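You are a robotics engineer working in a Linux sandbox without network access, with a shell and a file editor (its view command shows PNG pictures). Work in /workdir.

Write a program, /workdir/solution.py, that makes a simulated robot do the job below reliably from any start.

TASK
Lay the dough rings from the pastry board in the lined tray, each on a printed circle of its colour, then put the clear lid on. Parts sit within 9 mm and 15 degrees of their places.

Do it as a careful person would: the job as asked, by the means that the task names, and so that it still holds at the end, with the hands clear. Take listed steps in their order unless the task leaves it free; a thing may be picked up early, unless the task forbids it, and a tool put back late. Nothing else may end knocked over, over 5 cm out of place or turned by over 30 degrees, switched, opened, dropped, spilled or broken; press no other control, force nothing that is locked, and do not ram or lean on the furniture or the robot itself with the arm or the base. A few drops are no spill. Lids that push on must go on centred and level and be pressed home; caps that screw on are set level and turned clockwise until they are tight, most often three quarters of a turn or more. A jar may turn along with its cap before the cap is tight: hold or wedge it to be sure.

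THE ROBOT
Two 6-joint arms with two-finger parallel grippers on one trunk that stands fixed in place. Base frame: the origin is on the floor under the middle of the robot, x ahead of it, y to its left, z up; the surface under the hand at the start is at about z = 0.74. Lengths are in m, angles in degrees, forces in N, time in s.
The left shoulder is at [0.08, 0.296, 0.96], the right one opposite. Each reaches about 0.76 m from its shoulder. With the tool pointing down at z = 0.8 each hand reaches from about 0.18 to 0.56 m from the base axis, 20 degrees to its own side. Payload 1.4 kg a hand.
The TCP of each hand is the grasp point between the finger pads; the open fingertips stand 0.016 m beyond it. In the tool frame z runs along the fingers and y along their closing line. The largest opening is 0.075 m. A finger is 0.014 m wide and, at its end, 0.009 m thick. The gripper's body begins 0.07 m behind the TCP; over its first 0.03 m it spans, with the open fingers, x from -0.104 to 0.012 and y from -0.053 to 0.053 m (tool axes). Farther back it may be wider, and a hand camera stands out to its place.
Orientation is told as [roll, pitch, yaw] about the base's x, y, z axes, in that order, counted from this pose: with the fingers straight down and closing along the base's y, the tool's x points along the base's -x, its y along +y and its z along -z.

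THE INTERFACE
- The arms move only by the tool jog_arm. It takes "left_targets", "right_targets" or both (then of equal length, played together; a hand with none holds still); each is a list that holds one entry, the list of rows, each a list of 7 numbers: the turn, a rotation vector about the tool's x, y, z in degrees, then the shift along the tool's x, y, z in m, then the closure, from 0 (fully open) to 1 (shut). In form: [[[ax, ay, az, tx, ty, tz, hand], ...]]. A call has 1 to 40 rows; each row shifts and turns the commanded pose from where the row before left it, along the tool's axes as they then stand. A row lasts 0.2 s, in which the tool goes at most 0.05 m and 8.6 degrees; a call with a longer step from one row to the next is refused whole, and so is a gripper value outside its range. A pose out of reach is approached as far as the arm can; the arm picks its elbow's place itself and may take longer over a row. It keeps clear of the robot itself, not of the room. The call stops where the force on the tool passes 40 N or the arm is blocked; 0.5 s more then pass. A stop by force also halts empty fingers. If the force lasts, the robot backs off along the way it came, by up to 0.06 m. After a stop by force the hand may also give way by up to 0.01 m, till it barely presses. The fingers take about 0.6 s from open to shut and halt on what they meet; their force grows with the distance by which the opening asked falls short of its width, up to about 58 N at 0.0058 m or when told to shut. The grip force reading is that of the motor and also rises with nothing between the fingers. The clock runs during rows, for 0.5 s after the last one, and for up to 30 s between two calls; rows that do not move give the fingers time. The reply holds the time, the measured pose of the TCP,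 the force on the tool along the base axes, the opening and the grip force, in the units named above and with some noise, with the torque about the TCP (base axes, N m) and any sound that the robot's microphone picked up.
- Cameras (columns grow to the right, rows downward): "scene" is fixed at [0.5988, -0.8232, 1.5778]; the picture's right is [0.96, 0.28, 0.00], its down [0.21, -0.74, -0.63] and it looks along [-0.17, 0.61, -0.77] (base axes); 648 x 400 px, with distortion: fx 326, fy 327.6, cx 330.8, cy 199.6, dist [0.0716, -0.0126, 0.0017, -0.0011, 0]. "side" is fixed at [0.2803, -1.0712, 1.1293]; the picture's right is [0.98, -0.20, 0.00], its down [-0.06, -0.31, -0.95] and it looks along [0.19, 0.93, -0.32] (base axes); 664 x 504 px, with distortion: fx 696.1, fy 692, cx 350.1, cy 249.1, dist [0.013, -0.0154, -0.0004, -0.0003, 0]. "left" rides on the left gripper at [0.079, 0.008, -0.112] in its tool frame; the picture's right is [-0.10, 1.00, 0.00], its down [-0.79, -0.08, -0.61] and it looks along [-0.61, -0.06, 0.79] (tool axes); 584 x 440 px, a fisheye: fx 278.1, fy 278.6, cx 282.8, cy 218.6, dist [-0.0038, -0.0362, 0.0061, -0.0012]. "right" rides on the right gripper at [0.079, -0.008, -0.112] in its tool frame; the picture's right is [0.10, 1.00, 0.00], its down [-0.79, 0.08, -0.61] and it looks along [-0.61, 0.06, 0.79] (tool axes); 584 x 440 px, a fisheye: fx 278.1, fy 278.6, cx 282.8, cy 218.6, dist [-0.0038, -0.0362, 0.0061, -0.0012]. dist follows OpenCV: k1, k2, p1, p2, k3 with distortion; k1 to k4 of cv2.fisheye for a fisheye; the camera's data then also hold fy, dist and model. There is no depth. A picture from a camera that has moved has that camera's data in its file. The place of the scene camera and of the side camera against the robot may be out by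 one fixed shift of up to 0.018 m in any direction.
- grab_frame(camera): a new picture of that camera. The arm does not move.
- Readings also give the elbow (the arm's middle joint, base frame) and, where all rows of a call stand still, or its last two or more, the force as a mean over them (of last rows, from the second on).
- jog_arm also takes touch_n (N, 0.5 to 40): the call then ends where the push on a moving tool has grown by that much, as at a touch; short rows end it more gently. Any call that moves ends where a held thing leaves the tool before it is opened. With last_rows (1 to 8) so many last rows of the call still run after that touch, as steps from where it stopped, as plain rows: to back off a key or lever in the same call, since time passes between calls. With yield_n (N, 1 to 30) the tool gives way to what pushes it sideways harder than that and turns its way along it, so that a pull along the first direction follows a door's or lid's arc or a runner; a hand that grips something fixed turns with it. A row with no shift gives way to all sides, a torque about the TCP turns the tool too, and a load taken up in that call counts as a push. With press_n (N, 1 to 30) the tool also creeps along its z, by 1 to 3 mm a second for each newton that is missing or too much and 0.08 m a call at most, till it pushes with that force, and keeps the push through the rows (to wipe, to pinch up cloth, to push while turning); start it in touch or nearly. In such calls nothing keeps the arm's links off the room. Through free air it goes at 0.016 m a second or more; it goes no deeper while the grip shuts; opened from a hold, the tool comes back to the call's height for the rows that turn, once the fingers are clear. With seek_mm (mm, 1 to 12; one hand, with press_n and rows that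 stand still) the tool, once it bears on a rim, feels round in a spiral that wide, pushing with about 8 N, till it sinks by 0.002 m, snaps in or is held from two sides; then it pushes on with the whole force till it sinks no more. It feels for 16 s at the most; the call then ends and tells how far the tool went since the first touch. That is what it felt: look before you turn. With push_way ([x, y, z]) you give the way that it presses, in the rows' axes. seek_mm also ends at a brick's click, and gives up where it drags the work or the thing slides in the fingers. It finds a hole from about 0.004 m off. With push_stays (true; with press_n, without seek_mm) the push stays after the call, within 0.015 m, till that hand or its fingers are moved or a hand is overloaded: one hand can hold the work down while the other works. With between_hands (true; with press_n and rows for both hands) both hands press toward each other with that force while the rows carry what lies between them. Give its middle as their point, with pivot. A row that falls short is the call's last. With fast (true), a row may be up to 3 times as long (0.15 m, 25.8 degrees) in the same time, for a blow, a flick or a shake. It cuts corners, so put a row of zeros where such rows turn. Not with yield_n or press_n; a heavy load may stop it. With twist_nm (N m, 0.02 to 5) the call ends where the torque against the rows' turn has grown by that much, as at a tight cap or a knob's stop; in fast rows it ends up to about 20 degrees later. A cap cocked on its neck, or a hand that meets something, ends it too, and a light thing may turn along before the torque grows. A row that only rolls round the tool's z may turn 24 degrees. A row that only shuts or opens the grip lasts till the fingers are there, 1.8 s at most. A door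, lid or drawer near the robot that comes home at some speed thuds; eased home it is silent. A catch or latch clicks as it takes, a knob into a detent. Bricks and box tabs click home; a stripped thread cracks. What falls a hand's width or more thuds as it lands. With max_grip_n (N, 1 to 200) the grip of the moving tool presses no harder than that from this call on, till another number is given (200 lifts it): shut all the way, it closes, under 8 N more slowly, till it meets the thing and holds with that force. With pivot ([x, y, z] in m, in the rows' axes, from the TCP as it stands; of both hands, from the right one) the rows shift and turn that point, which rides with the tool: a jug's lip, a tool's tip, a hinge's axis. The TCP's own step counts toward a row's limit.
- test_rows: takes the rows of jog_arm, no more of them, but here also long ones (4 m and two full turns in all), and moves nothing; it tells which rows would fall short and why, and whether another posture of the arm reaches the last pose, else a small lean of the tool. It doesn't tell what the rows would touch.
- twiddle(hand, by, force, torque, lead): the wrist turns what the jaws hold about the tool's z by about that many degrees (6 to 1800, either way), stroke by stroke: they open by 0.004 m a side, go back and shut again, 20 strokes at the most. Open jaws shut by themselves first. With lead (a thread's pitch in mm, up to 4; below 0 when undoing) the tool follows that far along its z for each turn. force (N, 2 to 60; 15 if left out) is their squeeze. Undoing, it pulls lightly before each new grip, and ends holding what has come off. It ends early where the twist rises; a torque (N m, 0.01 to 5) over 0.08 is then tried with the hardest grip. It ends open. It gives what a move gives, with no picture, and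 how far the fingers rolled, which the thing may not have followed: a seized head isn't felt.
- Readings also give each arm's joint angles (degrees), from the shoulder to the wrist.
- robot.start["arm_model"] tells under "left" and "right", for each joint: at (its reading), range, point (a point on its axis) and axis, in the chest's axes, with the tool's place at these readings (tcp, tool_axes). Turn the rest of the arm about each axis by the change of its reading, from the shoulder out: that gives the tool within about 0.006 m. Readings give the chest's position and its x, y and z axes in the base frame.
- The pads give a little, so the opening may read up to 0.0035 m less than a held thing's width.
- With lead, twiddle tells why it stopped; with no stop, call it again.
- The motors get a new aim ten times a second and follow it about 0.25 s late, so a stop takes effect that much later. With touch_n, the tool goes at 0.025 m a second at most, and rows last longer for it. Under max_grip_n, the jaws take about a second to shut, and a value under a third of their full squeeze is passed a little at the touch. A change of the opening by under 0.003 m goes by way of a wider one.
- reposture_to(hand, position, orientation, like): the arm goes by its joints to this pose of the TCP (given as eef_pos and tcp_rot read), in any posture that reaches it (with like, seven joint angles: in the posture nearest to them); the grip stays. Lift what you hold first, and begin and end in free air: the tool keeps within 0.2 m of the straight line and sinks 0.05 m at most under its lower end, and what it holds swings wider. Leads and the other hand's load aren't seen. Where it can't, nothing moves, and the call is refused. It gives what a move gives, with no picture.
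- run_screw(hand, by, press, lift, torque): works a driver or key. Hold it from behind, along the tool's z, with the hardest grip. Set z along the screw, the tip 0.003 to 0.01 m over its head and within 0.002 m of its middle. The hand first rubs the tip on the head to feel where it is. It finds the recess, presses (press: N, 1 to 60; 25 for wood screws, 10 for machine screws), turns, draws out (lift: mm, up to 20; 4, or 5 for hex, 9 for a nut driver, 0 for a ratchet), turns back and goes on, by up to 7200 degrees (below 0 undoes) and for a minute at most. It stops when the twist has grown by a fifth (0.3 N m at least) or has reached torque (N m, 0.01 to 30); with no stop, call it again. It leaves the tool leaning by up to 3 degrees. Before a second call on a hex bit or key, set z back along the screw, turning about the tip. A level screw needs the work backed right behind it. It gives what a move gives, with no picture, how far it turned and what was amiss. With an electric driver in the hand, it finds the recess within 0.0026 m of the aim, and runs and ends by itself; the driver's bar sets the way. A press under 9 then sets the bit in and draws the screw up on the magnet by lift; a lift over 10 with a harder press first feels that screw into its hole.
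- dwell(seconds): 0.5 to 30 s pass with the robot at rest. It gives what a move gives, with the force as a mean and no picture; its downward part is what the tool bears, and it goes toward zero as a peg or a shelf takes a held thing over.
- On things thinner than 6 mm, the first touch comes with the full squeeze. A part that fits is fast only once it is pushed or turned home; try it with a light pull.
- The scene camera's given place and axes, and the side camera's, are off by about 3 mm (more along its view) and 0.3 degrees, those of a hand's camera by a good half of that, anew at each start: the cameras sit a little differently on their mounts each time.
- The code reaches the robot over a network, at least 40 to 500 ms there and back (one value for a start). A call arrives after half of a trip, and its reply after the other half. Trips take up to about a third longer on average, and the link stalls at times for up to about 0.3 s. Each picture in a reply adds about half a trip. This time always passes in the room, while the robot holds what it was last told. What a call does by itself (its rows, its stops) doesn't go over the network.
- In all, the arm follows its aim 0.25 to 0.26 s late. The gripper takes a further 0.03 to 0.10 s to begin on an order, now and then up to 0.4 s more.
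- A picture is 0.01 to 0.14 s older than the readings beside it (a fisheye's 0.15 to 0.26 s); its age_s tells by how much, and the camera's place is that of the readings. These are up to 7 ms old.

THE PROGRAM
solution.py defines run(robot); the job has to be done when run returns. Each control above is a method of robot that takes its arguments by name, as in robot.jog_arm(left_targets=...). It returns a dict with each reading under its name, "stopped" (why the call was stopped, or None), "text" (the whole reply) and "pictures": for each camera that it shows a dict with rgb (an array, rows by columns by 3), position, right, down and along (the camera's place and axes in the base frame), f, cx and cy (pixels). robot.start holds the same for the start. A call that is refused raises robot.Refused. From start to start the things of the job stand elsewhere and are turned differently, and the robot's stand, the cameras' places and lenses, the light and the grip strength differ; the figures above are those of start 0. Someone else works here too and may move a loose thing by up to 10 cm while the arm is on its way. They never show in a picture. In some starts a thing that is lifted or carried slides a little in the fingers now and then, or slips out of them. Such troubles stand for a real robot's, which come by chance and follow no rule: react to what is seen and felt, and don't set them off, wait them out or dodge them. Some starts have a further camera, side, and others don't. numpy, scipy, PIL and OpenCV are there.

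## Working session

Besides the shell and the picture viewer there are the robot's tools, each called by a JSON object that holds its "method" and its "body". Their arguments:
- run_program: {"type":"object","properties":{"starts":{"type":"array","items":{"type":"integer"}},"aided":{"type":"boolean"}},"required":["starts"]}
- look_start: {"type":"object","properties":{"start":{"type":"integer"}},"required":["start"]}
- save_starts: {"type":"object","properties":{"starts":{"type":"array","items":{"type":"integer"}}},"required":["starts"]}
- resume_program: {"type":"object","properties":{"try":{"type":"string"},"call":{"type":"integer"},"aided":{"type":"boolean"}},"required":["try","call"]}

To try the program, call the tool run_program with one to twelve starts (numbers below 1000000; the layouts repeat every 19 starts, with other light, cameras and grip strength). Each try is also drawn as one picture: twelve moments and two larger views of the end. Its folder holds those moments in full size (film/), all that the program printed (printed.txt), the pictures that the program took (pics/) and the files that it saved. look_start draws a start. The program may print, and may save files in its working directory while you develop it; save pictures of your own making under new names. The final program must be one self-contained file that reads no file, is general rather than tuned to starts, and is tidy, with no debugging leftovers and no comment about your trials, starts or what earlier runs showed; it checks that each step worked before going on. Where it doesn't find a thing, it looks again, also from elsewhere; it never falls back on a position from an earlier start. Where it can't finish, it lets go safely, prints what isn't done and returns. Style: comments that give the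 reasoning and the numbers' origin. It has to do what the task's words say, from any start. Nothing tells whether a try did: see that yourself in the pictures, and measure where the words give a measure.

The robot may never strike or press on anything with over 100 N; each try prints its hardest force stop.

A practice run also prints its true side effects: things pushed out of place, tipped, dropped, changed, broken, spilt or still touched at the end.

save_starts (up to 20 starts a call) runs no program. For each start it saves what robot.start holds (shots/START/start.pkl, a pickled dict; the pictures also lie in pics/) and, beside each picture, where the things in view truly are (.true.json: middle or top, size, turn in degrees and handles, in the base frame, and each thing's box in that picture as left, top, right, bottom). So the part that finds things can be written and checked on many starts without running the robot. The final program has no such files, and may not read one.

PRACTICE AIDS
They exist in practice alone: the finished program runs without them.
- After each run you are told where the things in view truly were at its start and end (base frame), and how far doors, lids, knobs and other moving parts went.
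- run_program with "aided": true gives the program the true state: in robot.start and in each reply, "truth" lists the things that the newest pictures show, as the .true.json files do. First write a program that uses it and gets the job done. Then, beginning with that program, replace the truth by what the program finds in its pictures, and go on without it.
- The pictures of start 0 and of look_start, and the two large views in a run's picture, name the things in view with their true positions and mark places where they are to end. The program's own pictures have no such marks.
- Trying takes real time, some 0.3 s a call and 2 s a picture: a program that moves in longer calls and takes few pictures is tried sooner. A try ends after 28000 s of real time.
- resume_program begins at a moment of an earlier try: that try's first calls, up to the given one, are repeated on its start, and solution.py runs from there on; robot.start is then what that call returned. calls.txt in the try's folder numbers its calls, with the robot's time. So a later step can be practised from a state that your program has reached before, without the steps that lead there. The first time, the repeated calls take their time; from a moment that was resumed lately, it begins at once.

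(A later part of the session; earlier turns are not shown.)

View /workdir/view/m1.png

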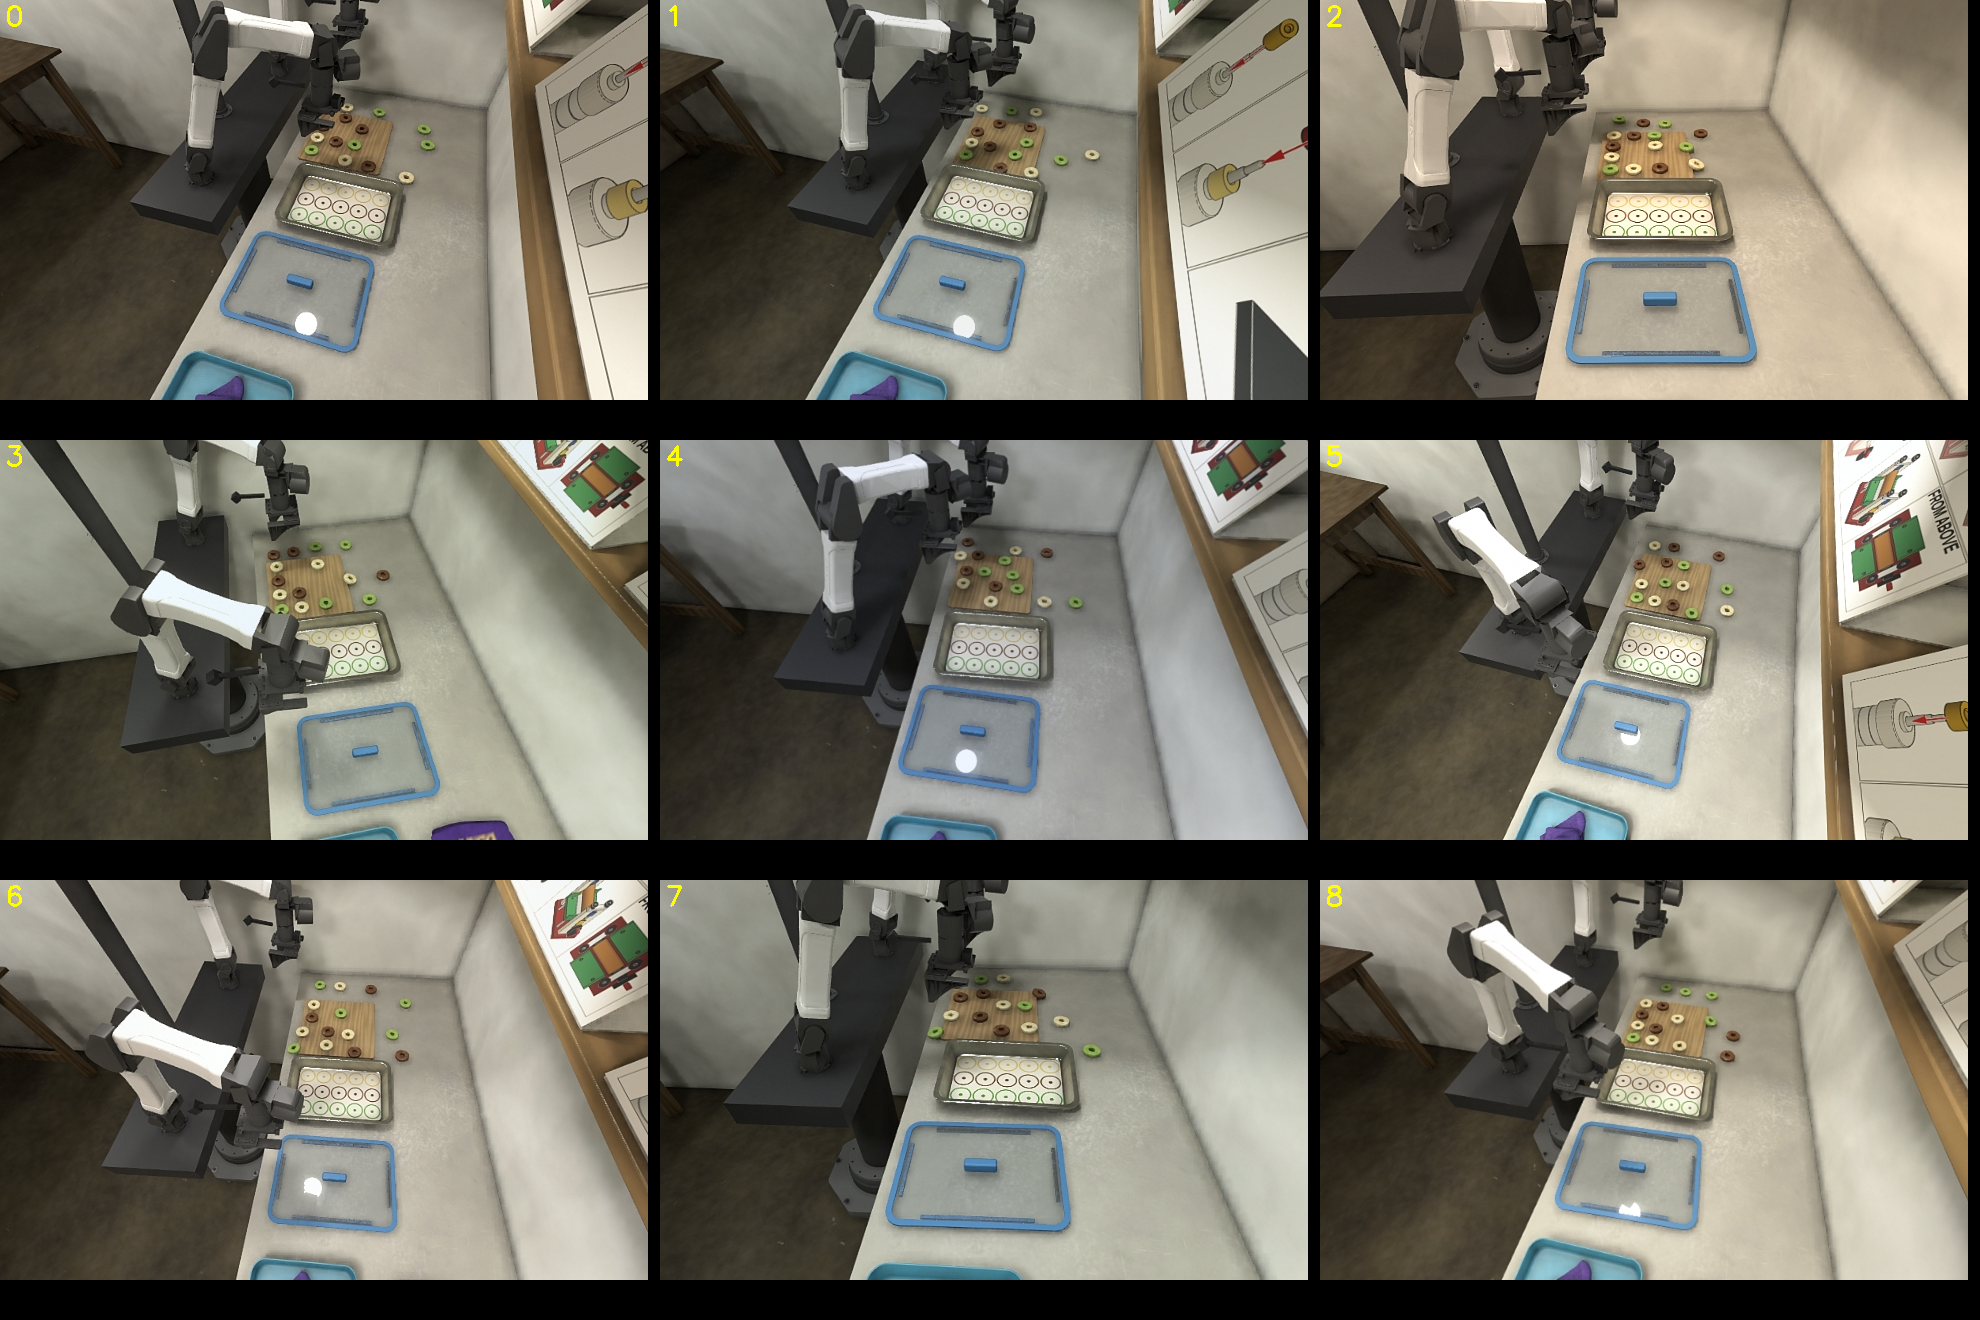

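View /workdir/view/m2.png

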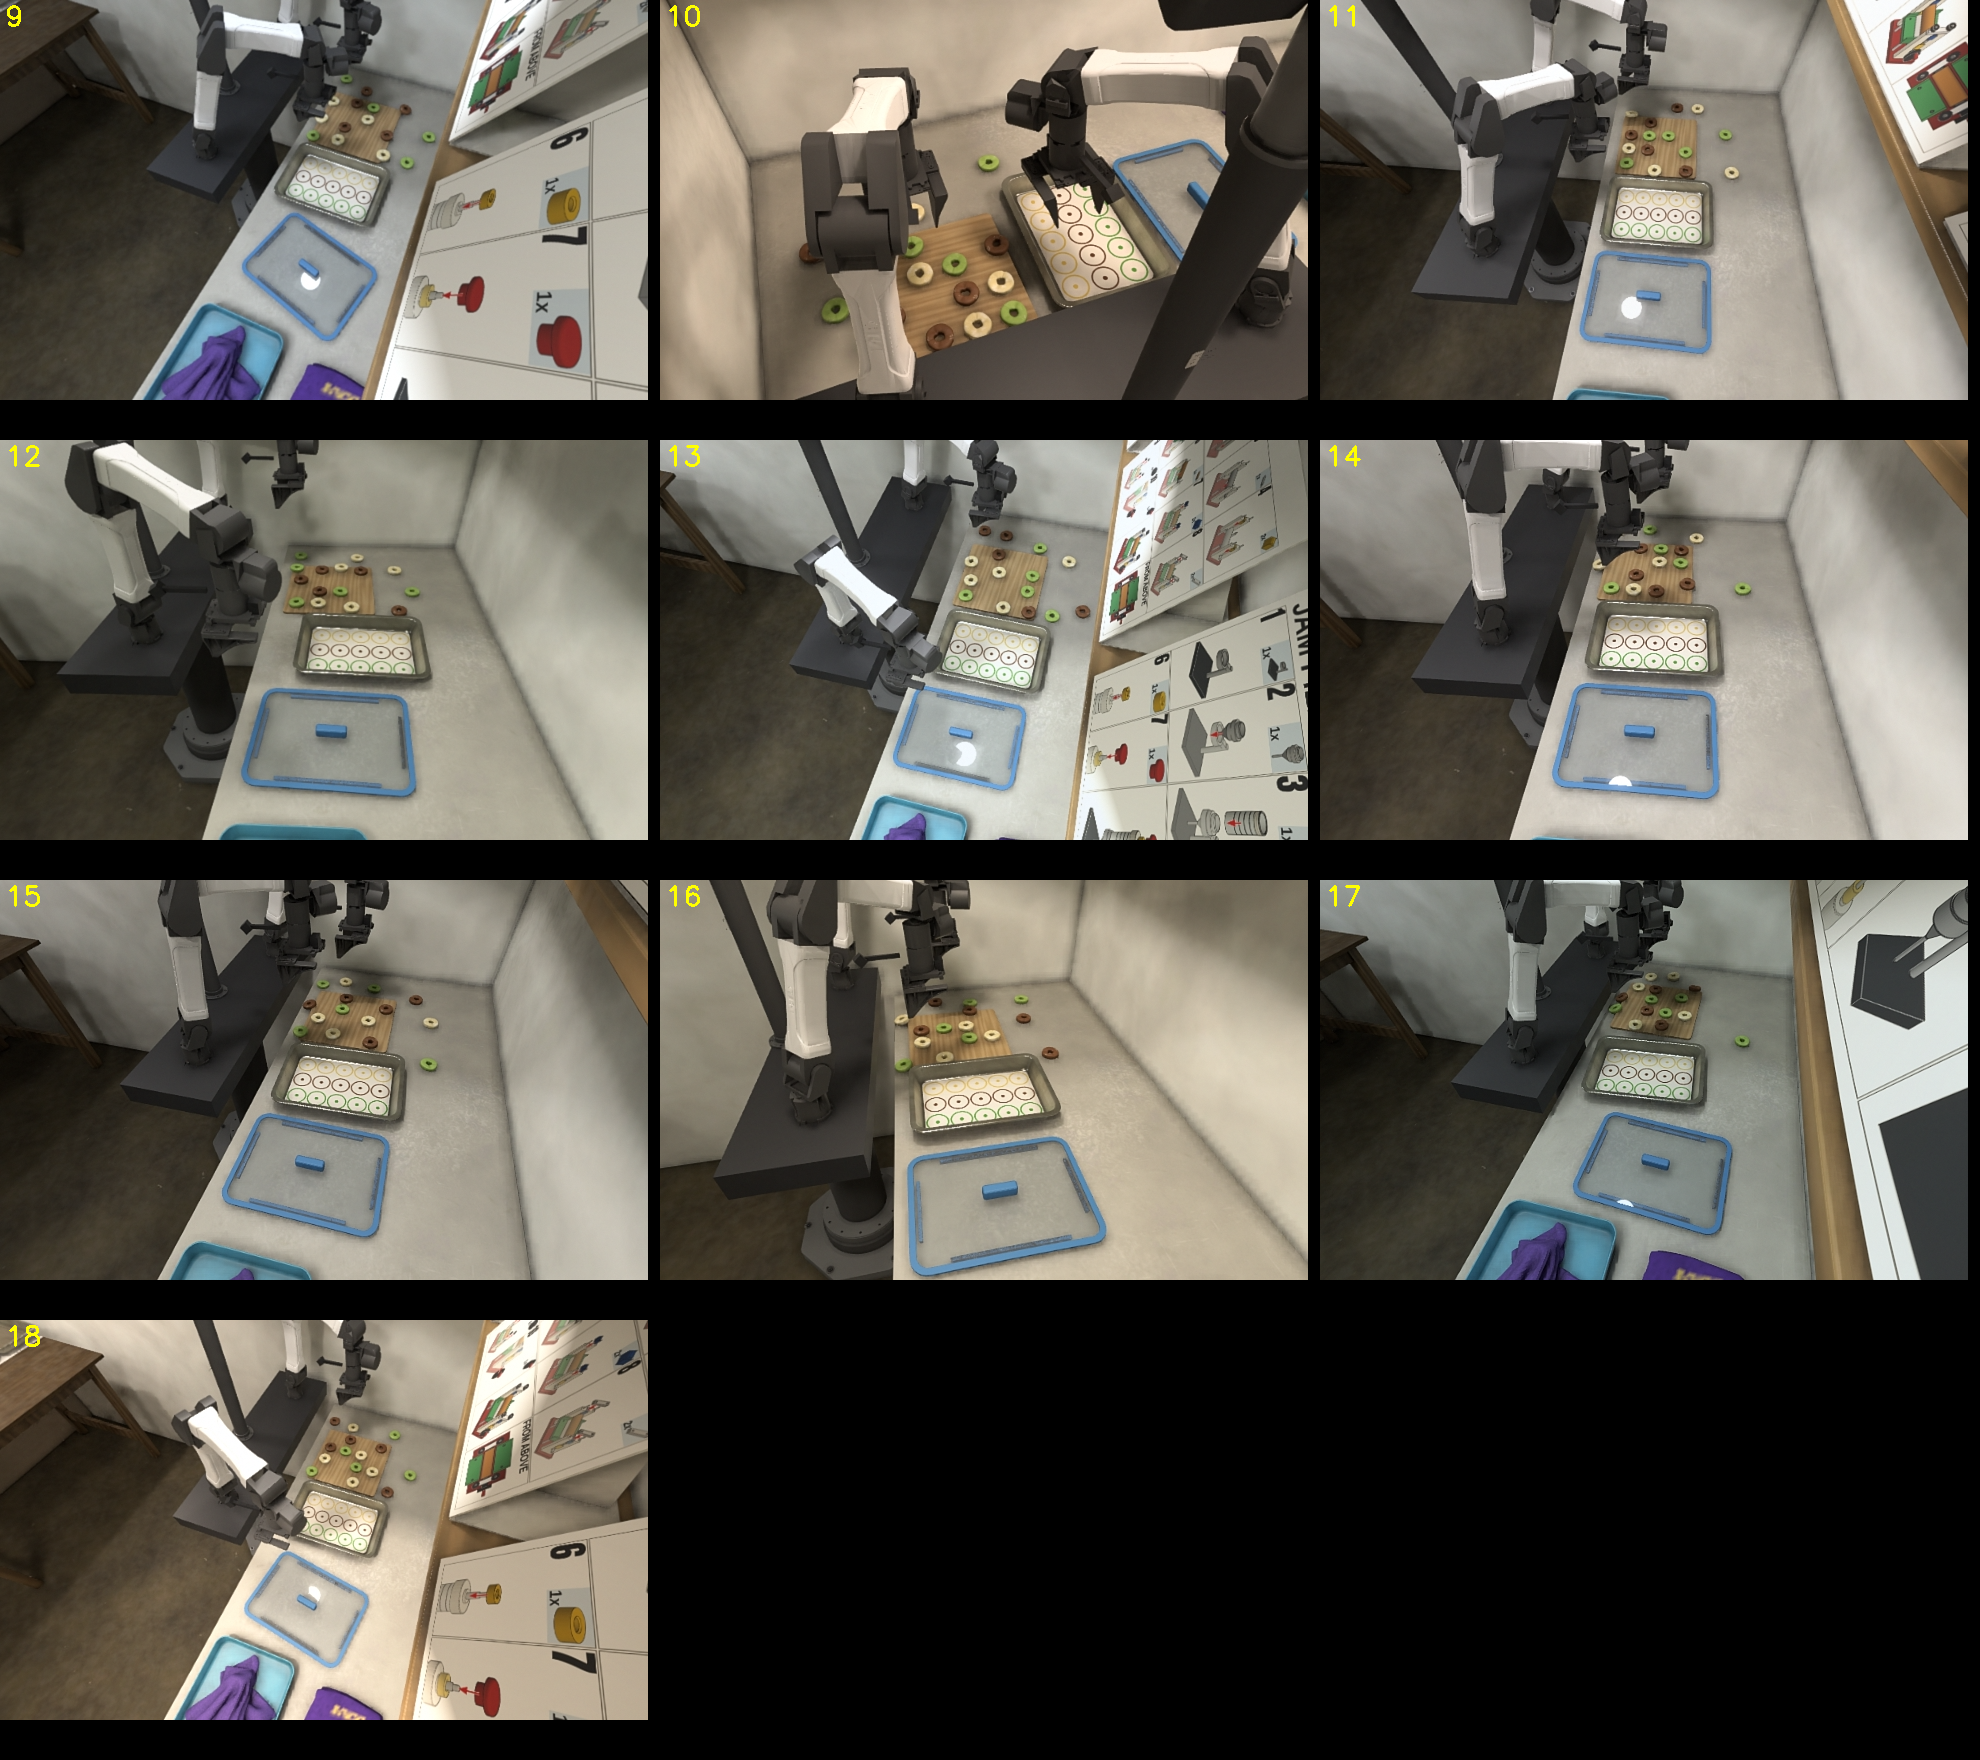

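```bash
cd /workdir; python3 - <<'E'
import cv2,numpy as np
a=cv2.imread('shots/1/pics/000_right.png'); b=cv2.imread('shots/3/pics/000_right.png')
cv2.imwrite('view/a.png',np.hstack([cv2.resize(x,None,fx=1.7,fy=1.7,interpolation=cv2.INTER_CUBIC) for x in (a,b)]))
a=cv2.imread('shots/2/pics/000_side.png'); b=cv2.imread('shots/3/pics/000_side.png')
cv2.imwrite('view/b.png',np.hstack([cv2.resize(x,None,fx=1.5,fy=1.5,interpolation=cv2.INTER_CUBIC) for x in (a,b)]))
E
```

```text
(no output)
```

View /workdir/view/a.png

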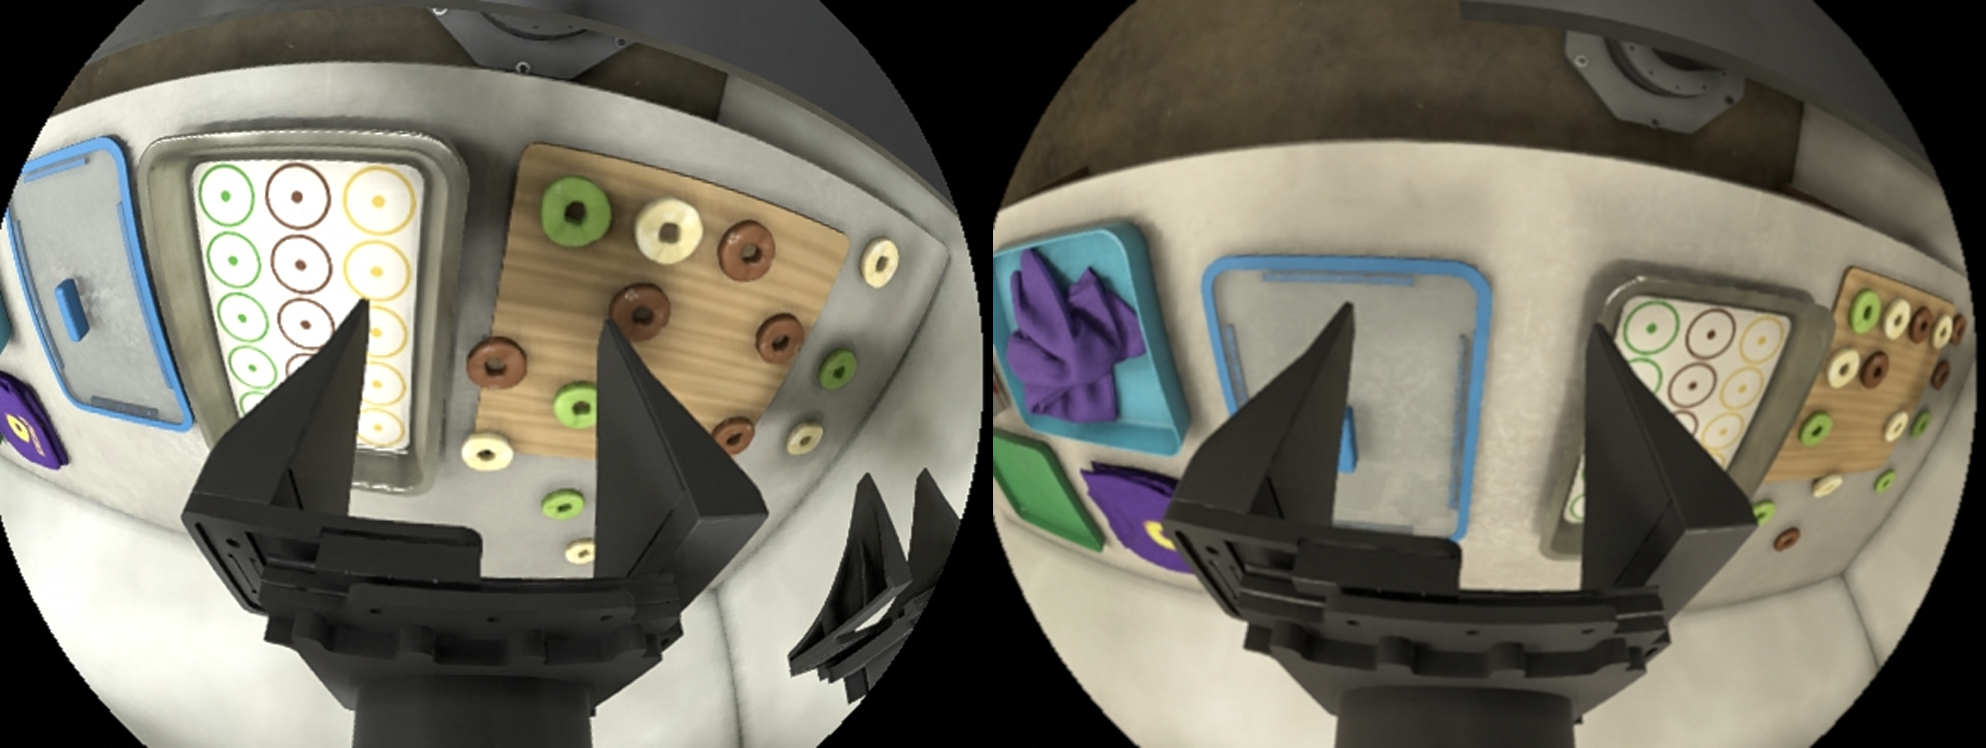

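View /workdir/view/b.png

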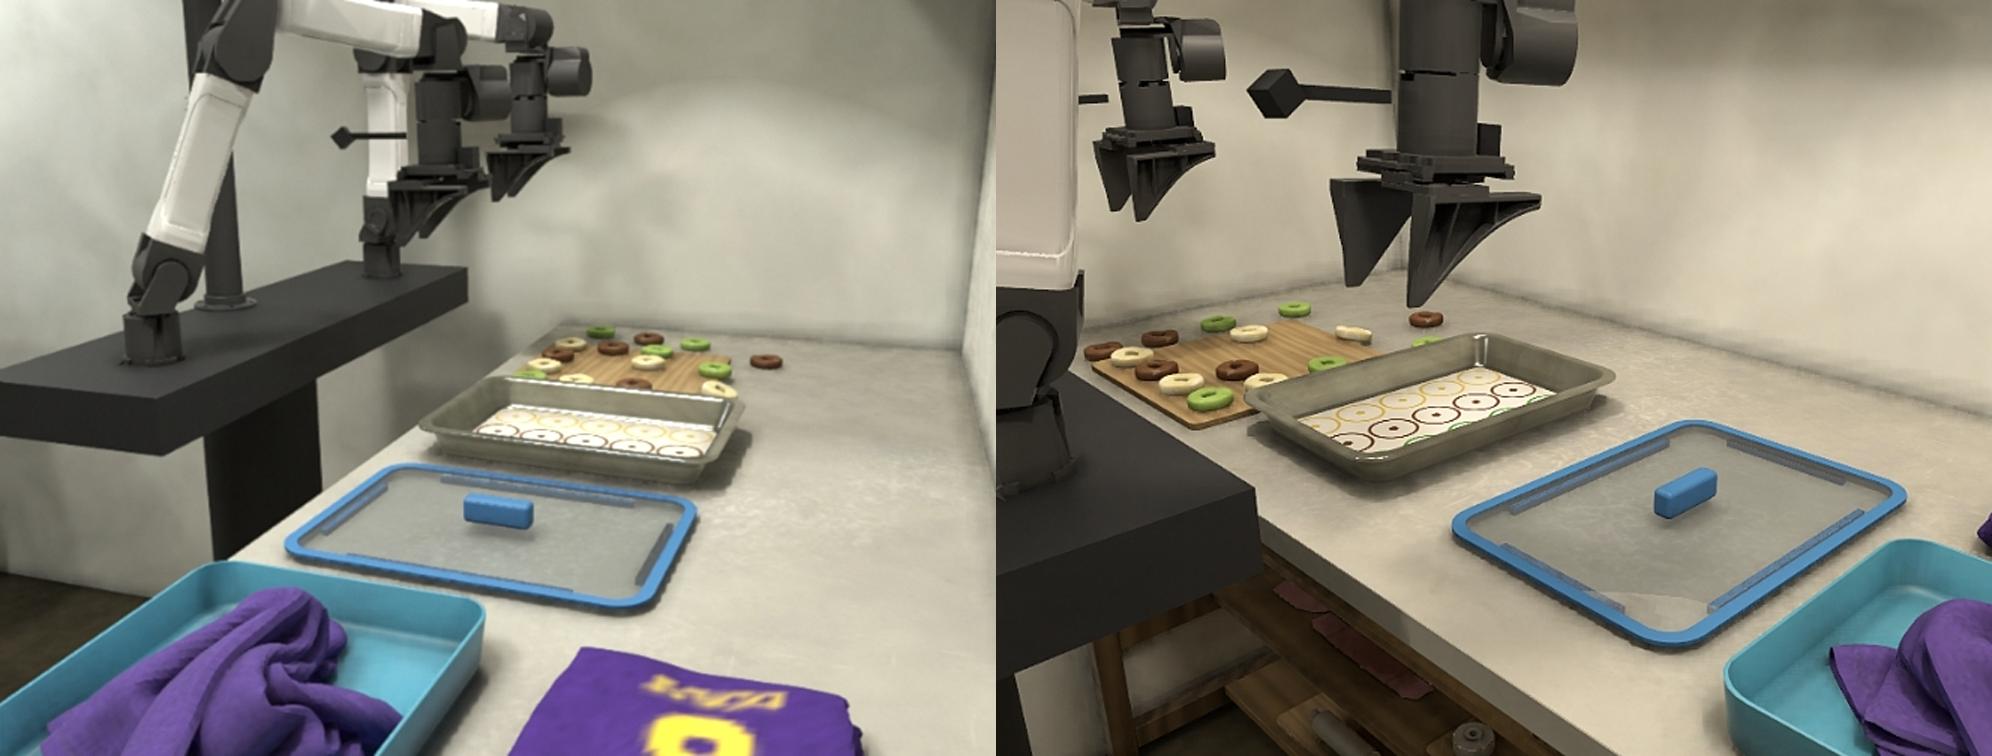

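View /workdir/runs/002_start1/pics/000_scene.png

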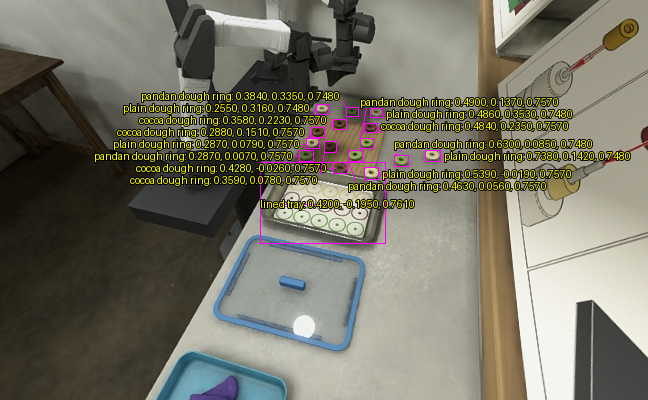

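```bash
cd /workdir; cat > dev/geo.py <<'E'
import numpy as np, cv2, pickle, json, glob
from scipy.spatial.transform import Rotation as Rot
def load(i): return pickle.load(open(f'/workdir/shots/{i}/start.pkl','rb'))
def truth(i):
    th={}
    for f in glob.glob(f'/workdir/shots/{i}/pics/*.true.json'):
        for t in json.load(open(f))['things']: th[(t['name'],tuple(t['centre']))]=t
    return list(th.values())
def loadpic(path):
    p=json.load(open(path.replace('.png','.json')))
    p={k:(np.array(v) if isinstance(v,list) else v) for k,v in p.items()}
    p['rgb']=cv2.imread(path)[...,::-1].copy(); return p
class Cam:
    def __init__(s,p):
        s.rgb=p['rgb']; s.p=np.array(p['position'],float)
        R=np.stack([p['right'],p['down'],p['along']],1); u,_,v=np.linalg.svd(R); s.R=u@v
        s.f=np.array([p['f'],p.get('fy',p['f'])]); s.c=np.array([p['cx'],p['cy']]); s.d=np.array(p['dist'],float); s.fish=p['model']=='fisheye'
    def proj(s,P):
        return s.projc((np.asarray(P,float)-s.p)@s.R)
    def projc(s,q):
        x,y,z=q[...,0],q[...,1],q[...,2]
        if s.fish:
            r=np.hypot(x,y)+1e-12; t=np.arctan2(r,z); t2=t*t; k=s.d
            g=t*(1+t2*(k[0]+t2*(k[1]+t2*(k[2]+t2*k[3]))))/r
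            u,v=x*g,y*g
        else:
            z=np.maximum(z,1e-3); x=x/z;y=y/z; r2=np.minimum(x*x+y*y,3); k1,k2,p1,p2,k3=s.d
            g=1+r2*(k1+r2*(k2+r2*k3))
            u=x*g+2*p1*x*y+p2*(r2+2*x*x); v=y*g+p1*(r2+2*y*y)+2*p2*x*y
        return np.stack([u,v],-1)*s.f+s.c
    def top(s,x0,x1,y0,y1,z,res):
        X,Y=np.meshgrid(np.arange(x0,x1,res),np.arange(y1,y0,-res))
        uv=s.proj(np.stack([X,Y,X*0+z],-1)).astype(np.float32)
        return cv2.remap(s.rgb,uv[...,0],uv[...,1],cv2.INTER_CUBIC)
E
python3 - <<'E'
import sys; sys.path.insert(0,'/workdir/dev')
from geo import *
ims=[]
for i in (2,14,7):
    s=load(i); c=Cam(s['pictures']['scene'])
    im=c.top(0.15,0.85,-0.75,0.55,0.745,0.001)
    for t in truth(i):
        x,y,_=t['centre']; cv2.drawMarker(im,(int((x-.15)*1000),int((.55-y)*1000)),(255,0,0),0,8)
    ims.append(im)
cv2.imwrite('/workdir/view/a.png',np.hstack(ims)[...,::-1])
s=load(0)
for h in ('left','right'):
    m=s['arm_model'][h]
    print(h); 
    for k in m: print(k,m[k])
E
```

```text
left
at [10.35, 6.48, 0.0, 86.82, 86.69, 90.49, 10.12]
range [[-148.0, 173.0], [-88.0, 118.0], [0.0, 0.0], [2.0, 175.0], [-88.0, 88.0], [2.0, 178.0], [-118.0, 118.0]]
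point [[0.06, 0.3, -0.0409], [0.0797, 0.2964, 0.0], [0.0797, 0.2964, 0.0], [0.109, 0.291, 0.2623], [0.353, 0.2465, 0.3081], [0.3919, 0.2394, 0.2342], [0.3531, 0.2468, 0.1988]]
axis [[0.0, 0.0, -1.0], [0.1796, 0.9837, 0.0], [0.0, 0.0, 0.0], [0.1796, 0.9837, 0.0], [0.1796, 0.9837, 0.0], [0.9837, -0.1796, 0.0004], [-0.0019, -0.0084, 1.0]]
slides [False, False, False, False, False, False, False]
tcp [0.3093, 0.2481, 0.0678]
tool_axes [[-1.0, 0.0039, -0.0019], [0.0039, 1.0, 0.0084], [0.0019, 0.0084, -1.0]]
right
at [34.28, 20.84, 0.0, 84.33, 74.86, 89.92, 33.49]
range [[-148.0, 173.0], [-88.0, 118.0], [0.0, 0.0], [2.0, 175.0], [-88.0, 88.0], [2.0, 178.0], [-118.0, 118.0]]
point [[0.06, -0.3, -0.0409], [0.0765, -0.2887, 0.0], [0.0765, -0.2887, 0.0], [0.1541, -0.2358, 0.2467], [0.3625, -0.0938, 0.2405], [0.3951, -0.0716, 0.1665], [0.3624, -0.0938, 0.1312]]
axis [[0.0, 0.0, 1.0], [-0.5632, 0.8263, 0.0], [0.0, 0.0, 0.0], [-0.5632, 0.8263, 0.0], [-0.5632, 0.8263, 0.0], [-0.8263, -0.5632, 0.0004], [-0.0011, 0.0009, -1.0]]
slides [False, False, False, False, False, False, False]
tcp [0.3183, -0.0943, 0.0003]
tool_axes [[-0.9999, -0.0137, 0.0011], [-0.0137, 0.9999, 0.0009], [-0.0011, 0.0009, -1.0]]
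```

View /workdir/view/a.png

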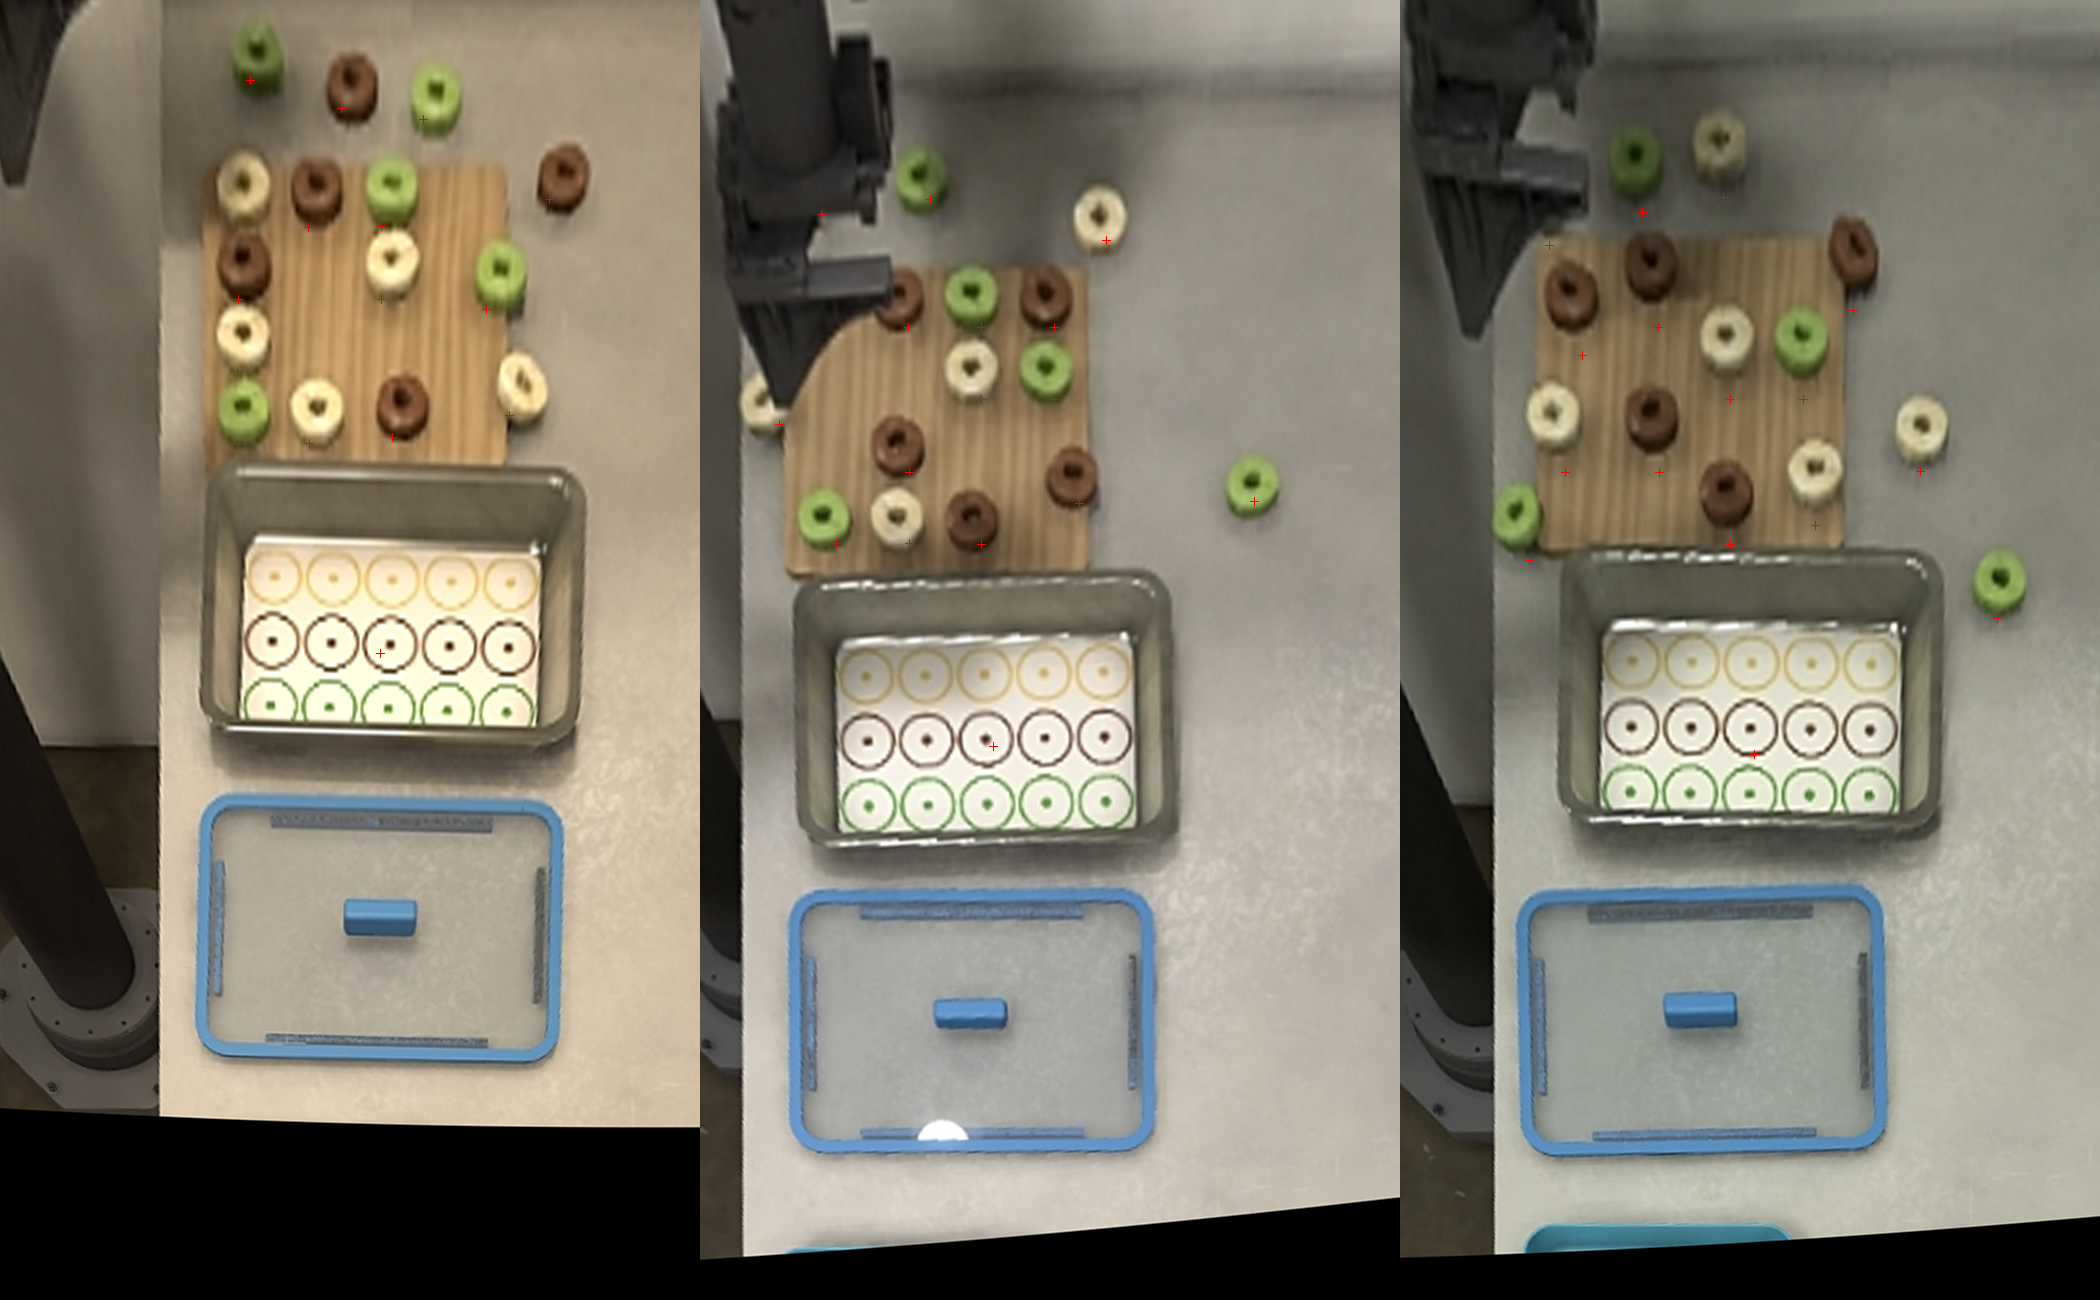

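```bash
cd /workdir; cat > dev/kin.py <<'E'
import numpy as np
from scipy.spatial.transform import Rotation as Rot
D=np.pi/180
def rz(a): c,s=np.cos(a),np.sin(a); return np.array([[c,-s,0],[s,c,0],[0,0,1.]])
def ry(a): c,s=np.cos(a),np.sin(a); return np.array([[c,0,s],[0,1.,0],[-s,0,c]])
def rx(a): c,s=np.cos(a),np.sin(a); return np.array([[1.,0,0],[0,c,-s],[0,s,c]])
DOWN=np.diag([-1.,1,-1])
L1,L2,BEND,L3,L4,OFF,SH=0.264,0.2522,13.76*D,0.074,0.1664,0.044,0.02
def fk(hand,q):
    s=1 if hand=='right' else -1
    q=np.asarray(q)*D
    R=rz(s*q[0]); p=np.array([0.06,-0.3*s,0.96])+R@[SH,0,0]
    p=p+R@ry(q[1])@[0,0,L1]; p=p+R@ry(q[1]+q[3]-BEND)@[0,0,L2]
    R=R@ry(q[1]+q[3]+q[4]); p=p+R@[0,0,L3]
    R=R@rx(s*(q[5]-np.pi/2))@rz(s*q[6])
    return p+R@[OFF,0,L4],R
def ik(hand,p,R):
    s=1 if hand=='right' else -1
    w=p-R@[OFF,0,L4]-[0.06,-0.3*s,0.96]
    a=np.arctan2(w[1],w[0]); M=rz(-a)@R
    pitch=np.arctan2(M[0,2],M[2,2])%(2*np.pi); side=-np.arcsin(M[1,2]); roll=np.arctan2(M[1,0],M[1,1])
    u=np.hypot(w[0],w[1])-SH-L3*np.sin(pitch); v=w[2]-L3*np.cos(pitch); d=np.hypot(u,v)
    c=np.clip((d*d-L1*L1-L2*L2)/(2*L1*L2),-1,1); e=np.arccos(c)
    q1=np.arctan2(u,v)-np.arctan2(L2*np.sin(e),L1+L2*np.cos(e)); q3=e+BEND
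    return np.array([s*a,q1,0,q3,pitch-q1-q3,np.pi/2+s*side,s*roll])/D, L1+L2-d
def rpyR(rpy): return Rot.from_euler('xyz',rpy,degrees=True).as_matrix()@DOWN
def ori(yaw,tilt): return rz(yaw*D)@ry(-tilt*D)@DOWN
E
python3 - <<'E'
import sys; sys.path.insert(0,'/workdir/dev')
from geo import *; from kin import *
np.set_printoptions(precision=4,suppress=True,linewidth=200)
for i in (0,3,5):
    s=load(i)
    for h in ('left','right'):
        q=s[h+'_joint angles']; p,R=fk(h,q); R0=rpyR(s[h+'_tcp_rot'])
        print(h,(p-s[h+'_eef_pos'])*1000,Rot.from_matrix(R@R0.T).as_rotvec(degrees=True),ik(h,np.array(s[h+'_eef_pos']),R0)[0]-q)
print('max reach from axis 1, TCP z=.755, rows yaw rel, cols tilt')
for yaw in (0,20,30,45,60,90,110):
    o=[]
    for t in (-20,-10,0,10,20,30,40,45,50,60):
        r=0.3
        while ik('right',np.array([0.06+r,-0.3,0.755]),ori(yaw,t))[1]>0.003: r+=0.001
        o.append(r)
    print(yaw,np.array(o))
for i in range(19):
    th=truth(i); tr=[t for t in th if 'tray' in t['name']][0]; c=np.array(tr['centre'][:2])
    far=np.linalg.norm(c+[0.118,0.064]-[0.06,-0.3])
    d=sorted([min(np.hypot(t['centre'][0]-.06,t['centre'][1]-y) for y in (.3,-.3)) for t in th if 'ring' in t['name']])
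    nl=sum(np.hypot(t['centre'][0]-.06,t['centre'][1]+.3)>0.62 for t in th if 'ring' in t['name'])
    print(i,round(far,3),np.array(d[-4:]).round(3),round(d[0],3),'not for right',nl,[ (t['tilt']) for t in th if t['tilt']])
E
```

```text
left [ 0.254   0.1184 -0.1714] [-0.0077  0.0123 -0.0004] [ 0.0366 -0.0536  0.      0.0183  0.0249  0.0098  0.037 ]
right [-0.4071  0.008   0.2389] [-0.016  -0.045   0.0001] [-0.0545  0.1051  0.     -0.0822  0.0054 -0.0386 -0.0544]
left [-0.2456  0.2899 -0.3094] [-0.0044  0.0693 -0.    ] [ 0.0451  0.0077  0.     -0.0924  0.0204  0.0259  0.0452]
right [ 0.2102 -0.0755  0.142 ] [-0.0077 -0.0822  0.0023] [0.0112 0.0231 0.     0.0223 0.0326 0.0274 0.0139]
left [-0.0108 -0.3237 -0.122 ] [-0.0273 -0.0241 -0.0003] [-0.0497  0.0052  0.     -0.0293  0.0572  0.0145 -0.0493]
right [-0.0188 -0.3797  0.1831] [-0.0282 -0.1165 -0.0014] [ 0.0819  0.0704  0.     -0.0159  0.0631  0.0271  0.0804]
max reach from axis 1, TCP z=.755, rows yaw rel, cols tilt
0 [0.41  0.448 0.488 0.531 0.573 0.615 0.654 0.673 0.689 0.718]
20 [0.416 0.452 0.491 0.531 0.571 0.61  0.647 0.664 0.68  0.708]
30 [0.423 0.458 0.494 0.531 0.568 0.604 0.638 0.654 0.669 0.695]
45 [0.439 0.47  0.5   0.531 0.561 0.59  0.618 0.631 0.643 0.666]
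60 [0.461 0.485 0.509 0.532 0.553 0.572 0.59  0.598 0.606 0.621]
90 [0.519 0.526 0.531 0.532 0.531 0.527 0.519 0.514 0.508 0.49 ]
110 [0.564 0.556 0.546 0.533 0.517 0.498 0.477 0.465 0.452 0.426]
0 0.537 [0.527 0.608 0.64  0.643] 0.212 not for right 5 []
1 0.507 [0.471 0.555 0.609 0.696] 0.196 not for right 6 []
2 0.643 [0.53  0.579 0.621 0.642] 0.328 not for right 12 [15]
3 0.593 [0.57  0.578 0.667 0.703] 0.27 not for right 8 [15]
4 0.565 [0.532 0.588 0.646 0.745] 0.249 not for right 8 []
5 0.578 [0.556 0.579 0.635 0.684] 0.271 not for right 7 []
6 0.638 [0.587 0.664 0.719 0.721] 0.326 not for right 12 [18]
7 0.584 [0.547 0.576 0.649 0.725] 0.239 not for right 8 [18, 14]
8 0.554 [0.542 0.565 0.669 0.693] 0.288 not for right 7 [15]
9 0.554 [0.554 0.613 0.686 0.692] 0.256 not for right 8 [16]
10 0.482 [0.431 0.467 0.505 0.639] 0.144 not for right 6 []
11 0.638 [0.587 0.602 0.699 0.742] 0.321 not for right 12 [24]
12 0.671 [0.585 0.673 0.724 0.746] 0.309 not for right 8 []
13 0.565 [0.587 0.615 0.665 0.741] 0.265 not for right 8 []
14 0.528 [0.473 0.496 0.533 0.692] 0.214 not for right 7 [14]
15 0.515 [0.518 0.554 0.632 0.665] 0.183 not for right 7 [16]
16 0.507 [0.495 0.585 0.6   0.654] 0.179 not for right 6 [14, 14]
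17 0.479 [0.401 0.403 0.429 0.661] 0.169 not for right 6 [21, 19, 20]
18 0.522 [0.484 0.495 0.606 0.624] 0.187 not for right 5 []
```

{"method": "save_starts", "body": {"starts": [19,20,21,22,23,24,25,26,27,28,29,30,31,32,33,34,35,36,37]}}

```text
shots/19: start.pkl, pics/000_scene.true.json, pics/000_right.true.json, pics/000_left.true.json, pics/000_side.true.json
shots/20: start.pkl, pics/000_scene.true.json, pics/000_right.true.json, pics/000_left.true.json, pics/000_side.true.json
shots/21: start.pkl, pics/000_scene.true.json, pics/000_right.true.json, pics/000_left.true.json, pics/000_side.true.json
shots/22: start.pkl, pics/000_scene.true.json, pics/000_right.true.json, pics/000_left.true.json, pics/000_side.true.json
shots/23: start.pkl, pics/000_scene.true.json, pics/000_right.true.json, pics/000_left.true.json, pics/000_side.true.json
shots/24: start.pkl, pics/000_scene.true.json, pics/000_right.true.json, pics/000_left.true.json, pics/000_side.true.json
shots/25: start.pkl, pics/000_scene.true.json, pics/000_right.true.json, pics/000_left.true.json, pics/000_side.true.json
shots/26: start.pkl, pics/000_scene.true.json, pics/000_right.true.json, pics/000_left.true.json, pics/000_side.true.json
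shots/27: start.pkl, pics/000_scene.true.json, pics/000_right.true.json, pics/000_left.true.json, pics/000_side.true.json
shots/28: start.pkl, pics/000_scene.true.json, pics/000_right.true.json, pics/000_left.true.json, pics/000_side.true.json
shots/29: start.pkl, pics/000_scene.true.json, pics/000_right.true.json, pics/000_left.true.json, pics/000_side.true.json
shots/30: start.pkl, pics/000_scene.true.json, pics/000_right.true.json, pics/000_left.true.json, pics/000_side.true.json
shots/31: start.pkl, pics/000_scene.true.json, pics/000_right.true.json, pics/000_left.true.json, pics/000_side.true.json
shots/32: start.pkl, pics/000_scene.true.json, pics/000_right.true.json, pics/000_left.true.json, pics/000_side.true.json
shots/33: start.pkl, pics/000_scene.true.json, pics/000_right.true.json, pics/000_left.true.json, pics/000_side.true.json
shots/34: start.pkl, pics/000_scene.true.json, pics/000_right.true.json, pics/000_left.true.json, pics/000_side.true.json
shots/35: start.pkl, pics/000_scene.true.json, pics/000_right.true.json, pics/000_left.true.json, pics/000_side.true.json
shots/36: start.pkl, pics/000_scene.true.json, pics/000_right.true.json, pics/000_left.true.json, pics/000_side.true.json
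shots/37: start.pkl, pics/000_scene.true.json, pics/000_right.true.json, pics/000_left.true.json, pics/000_side.true.json
```

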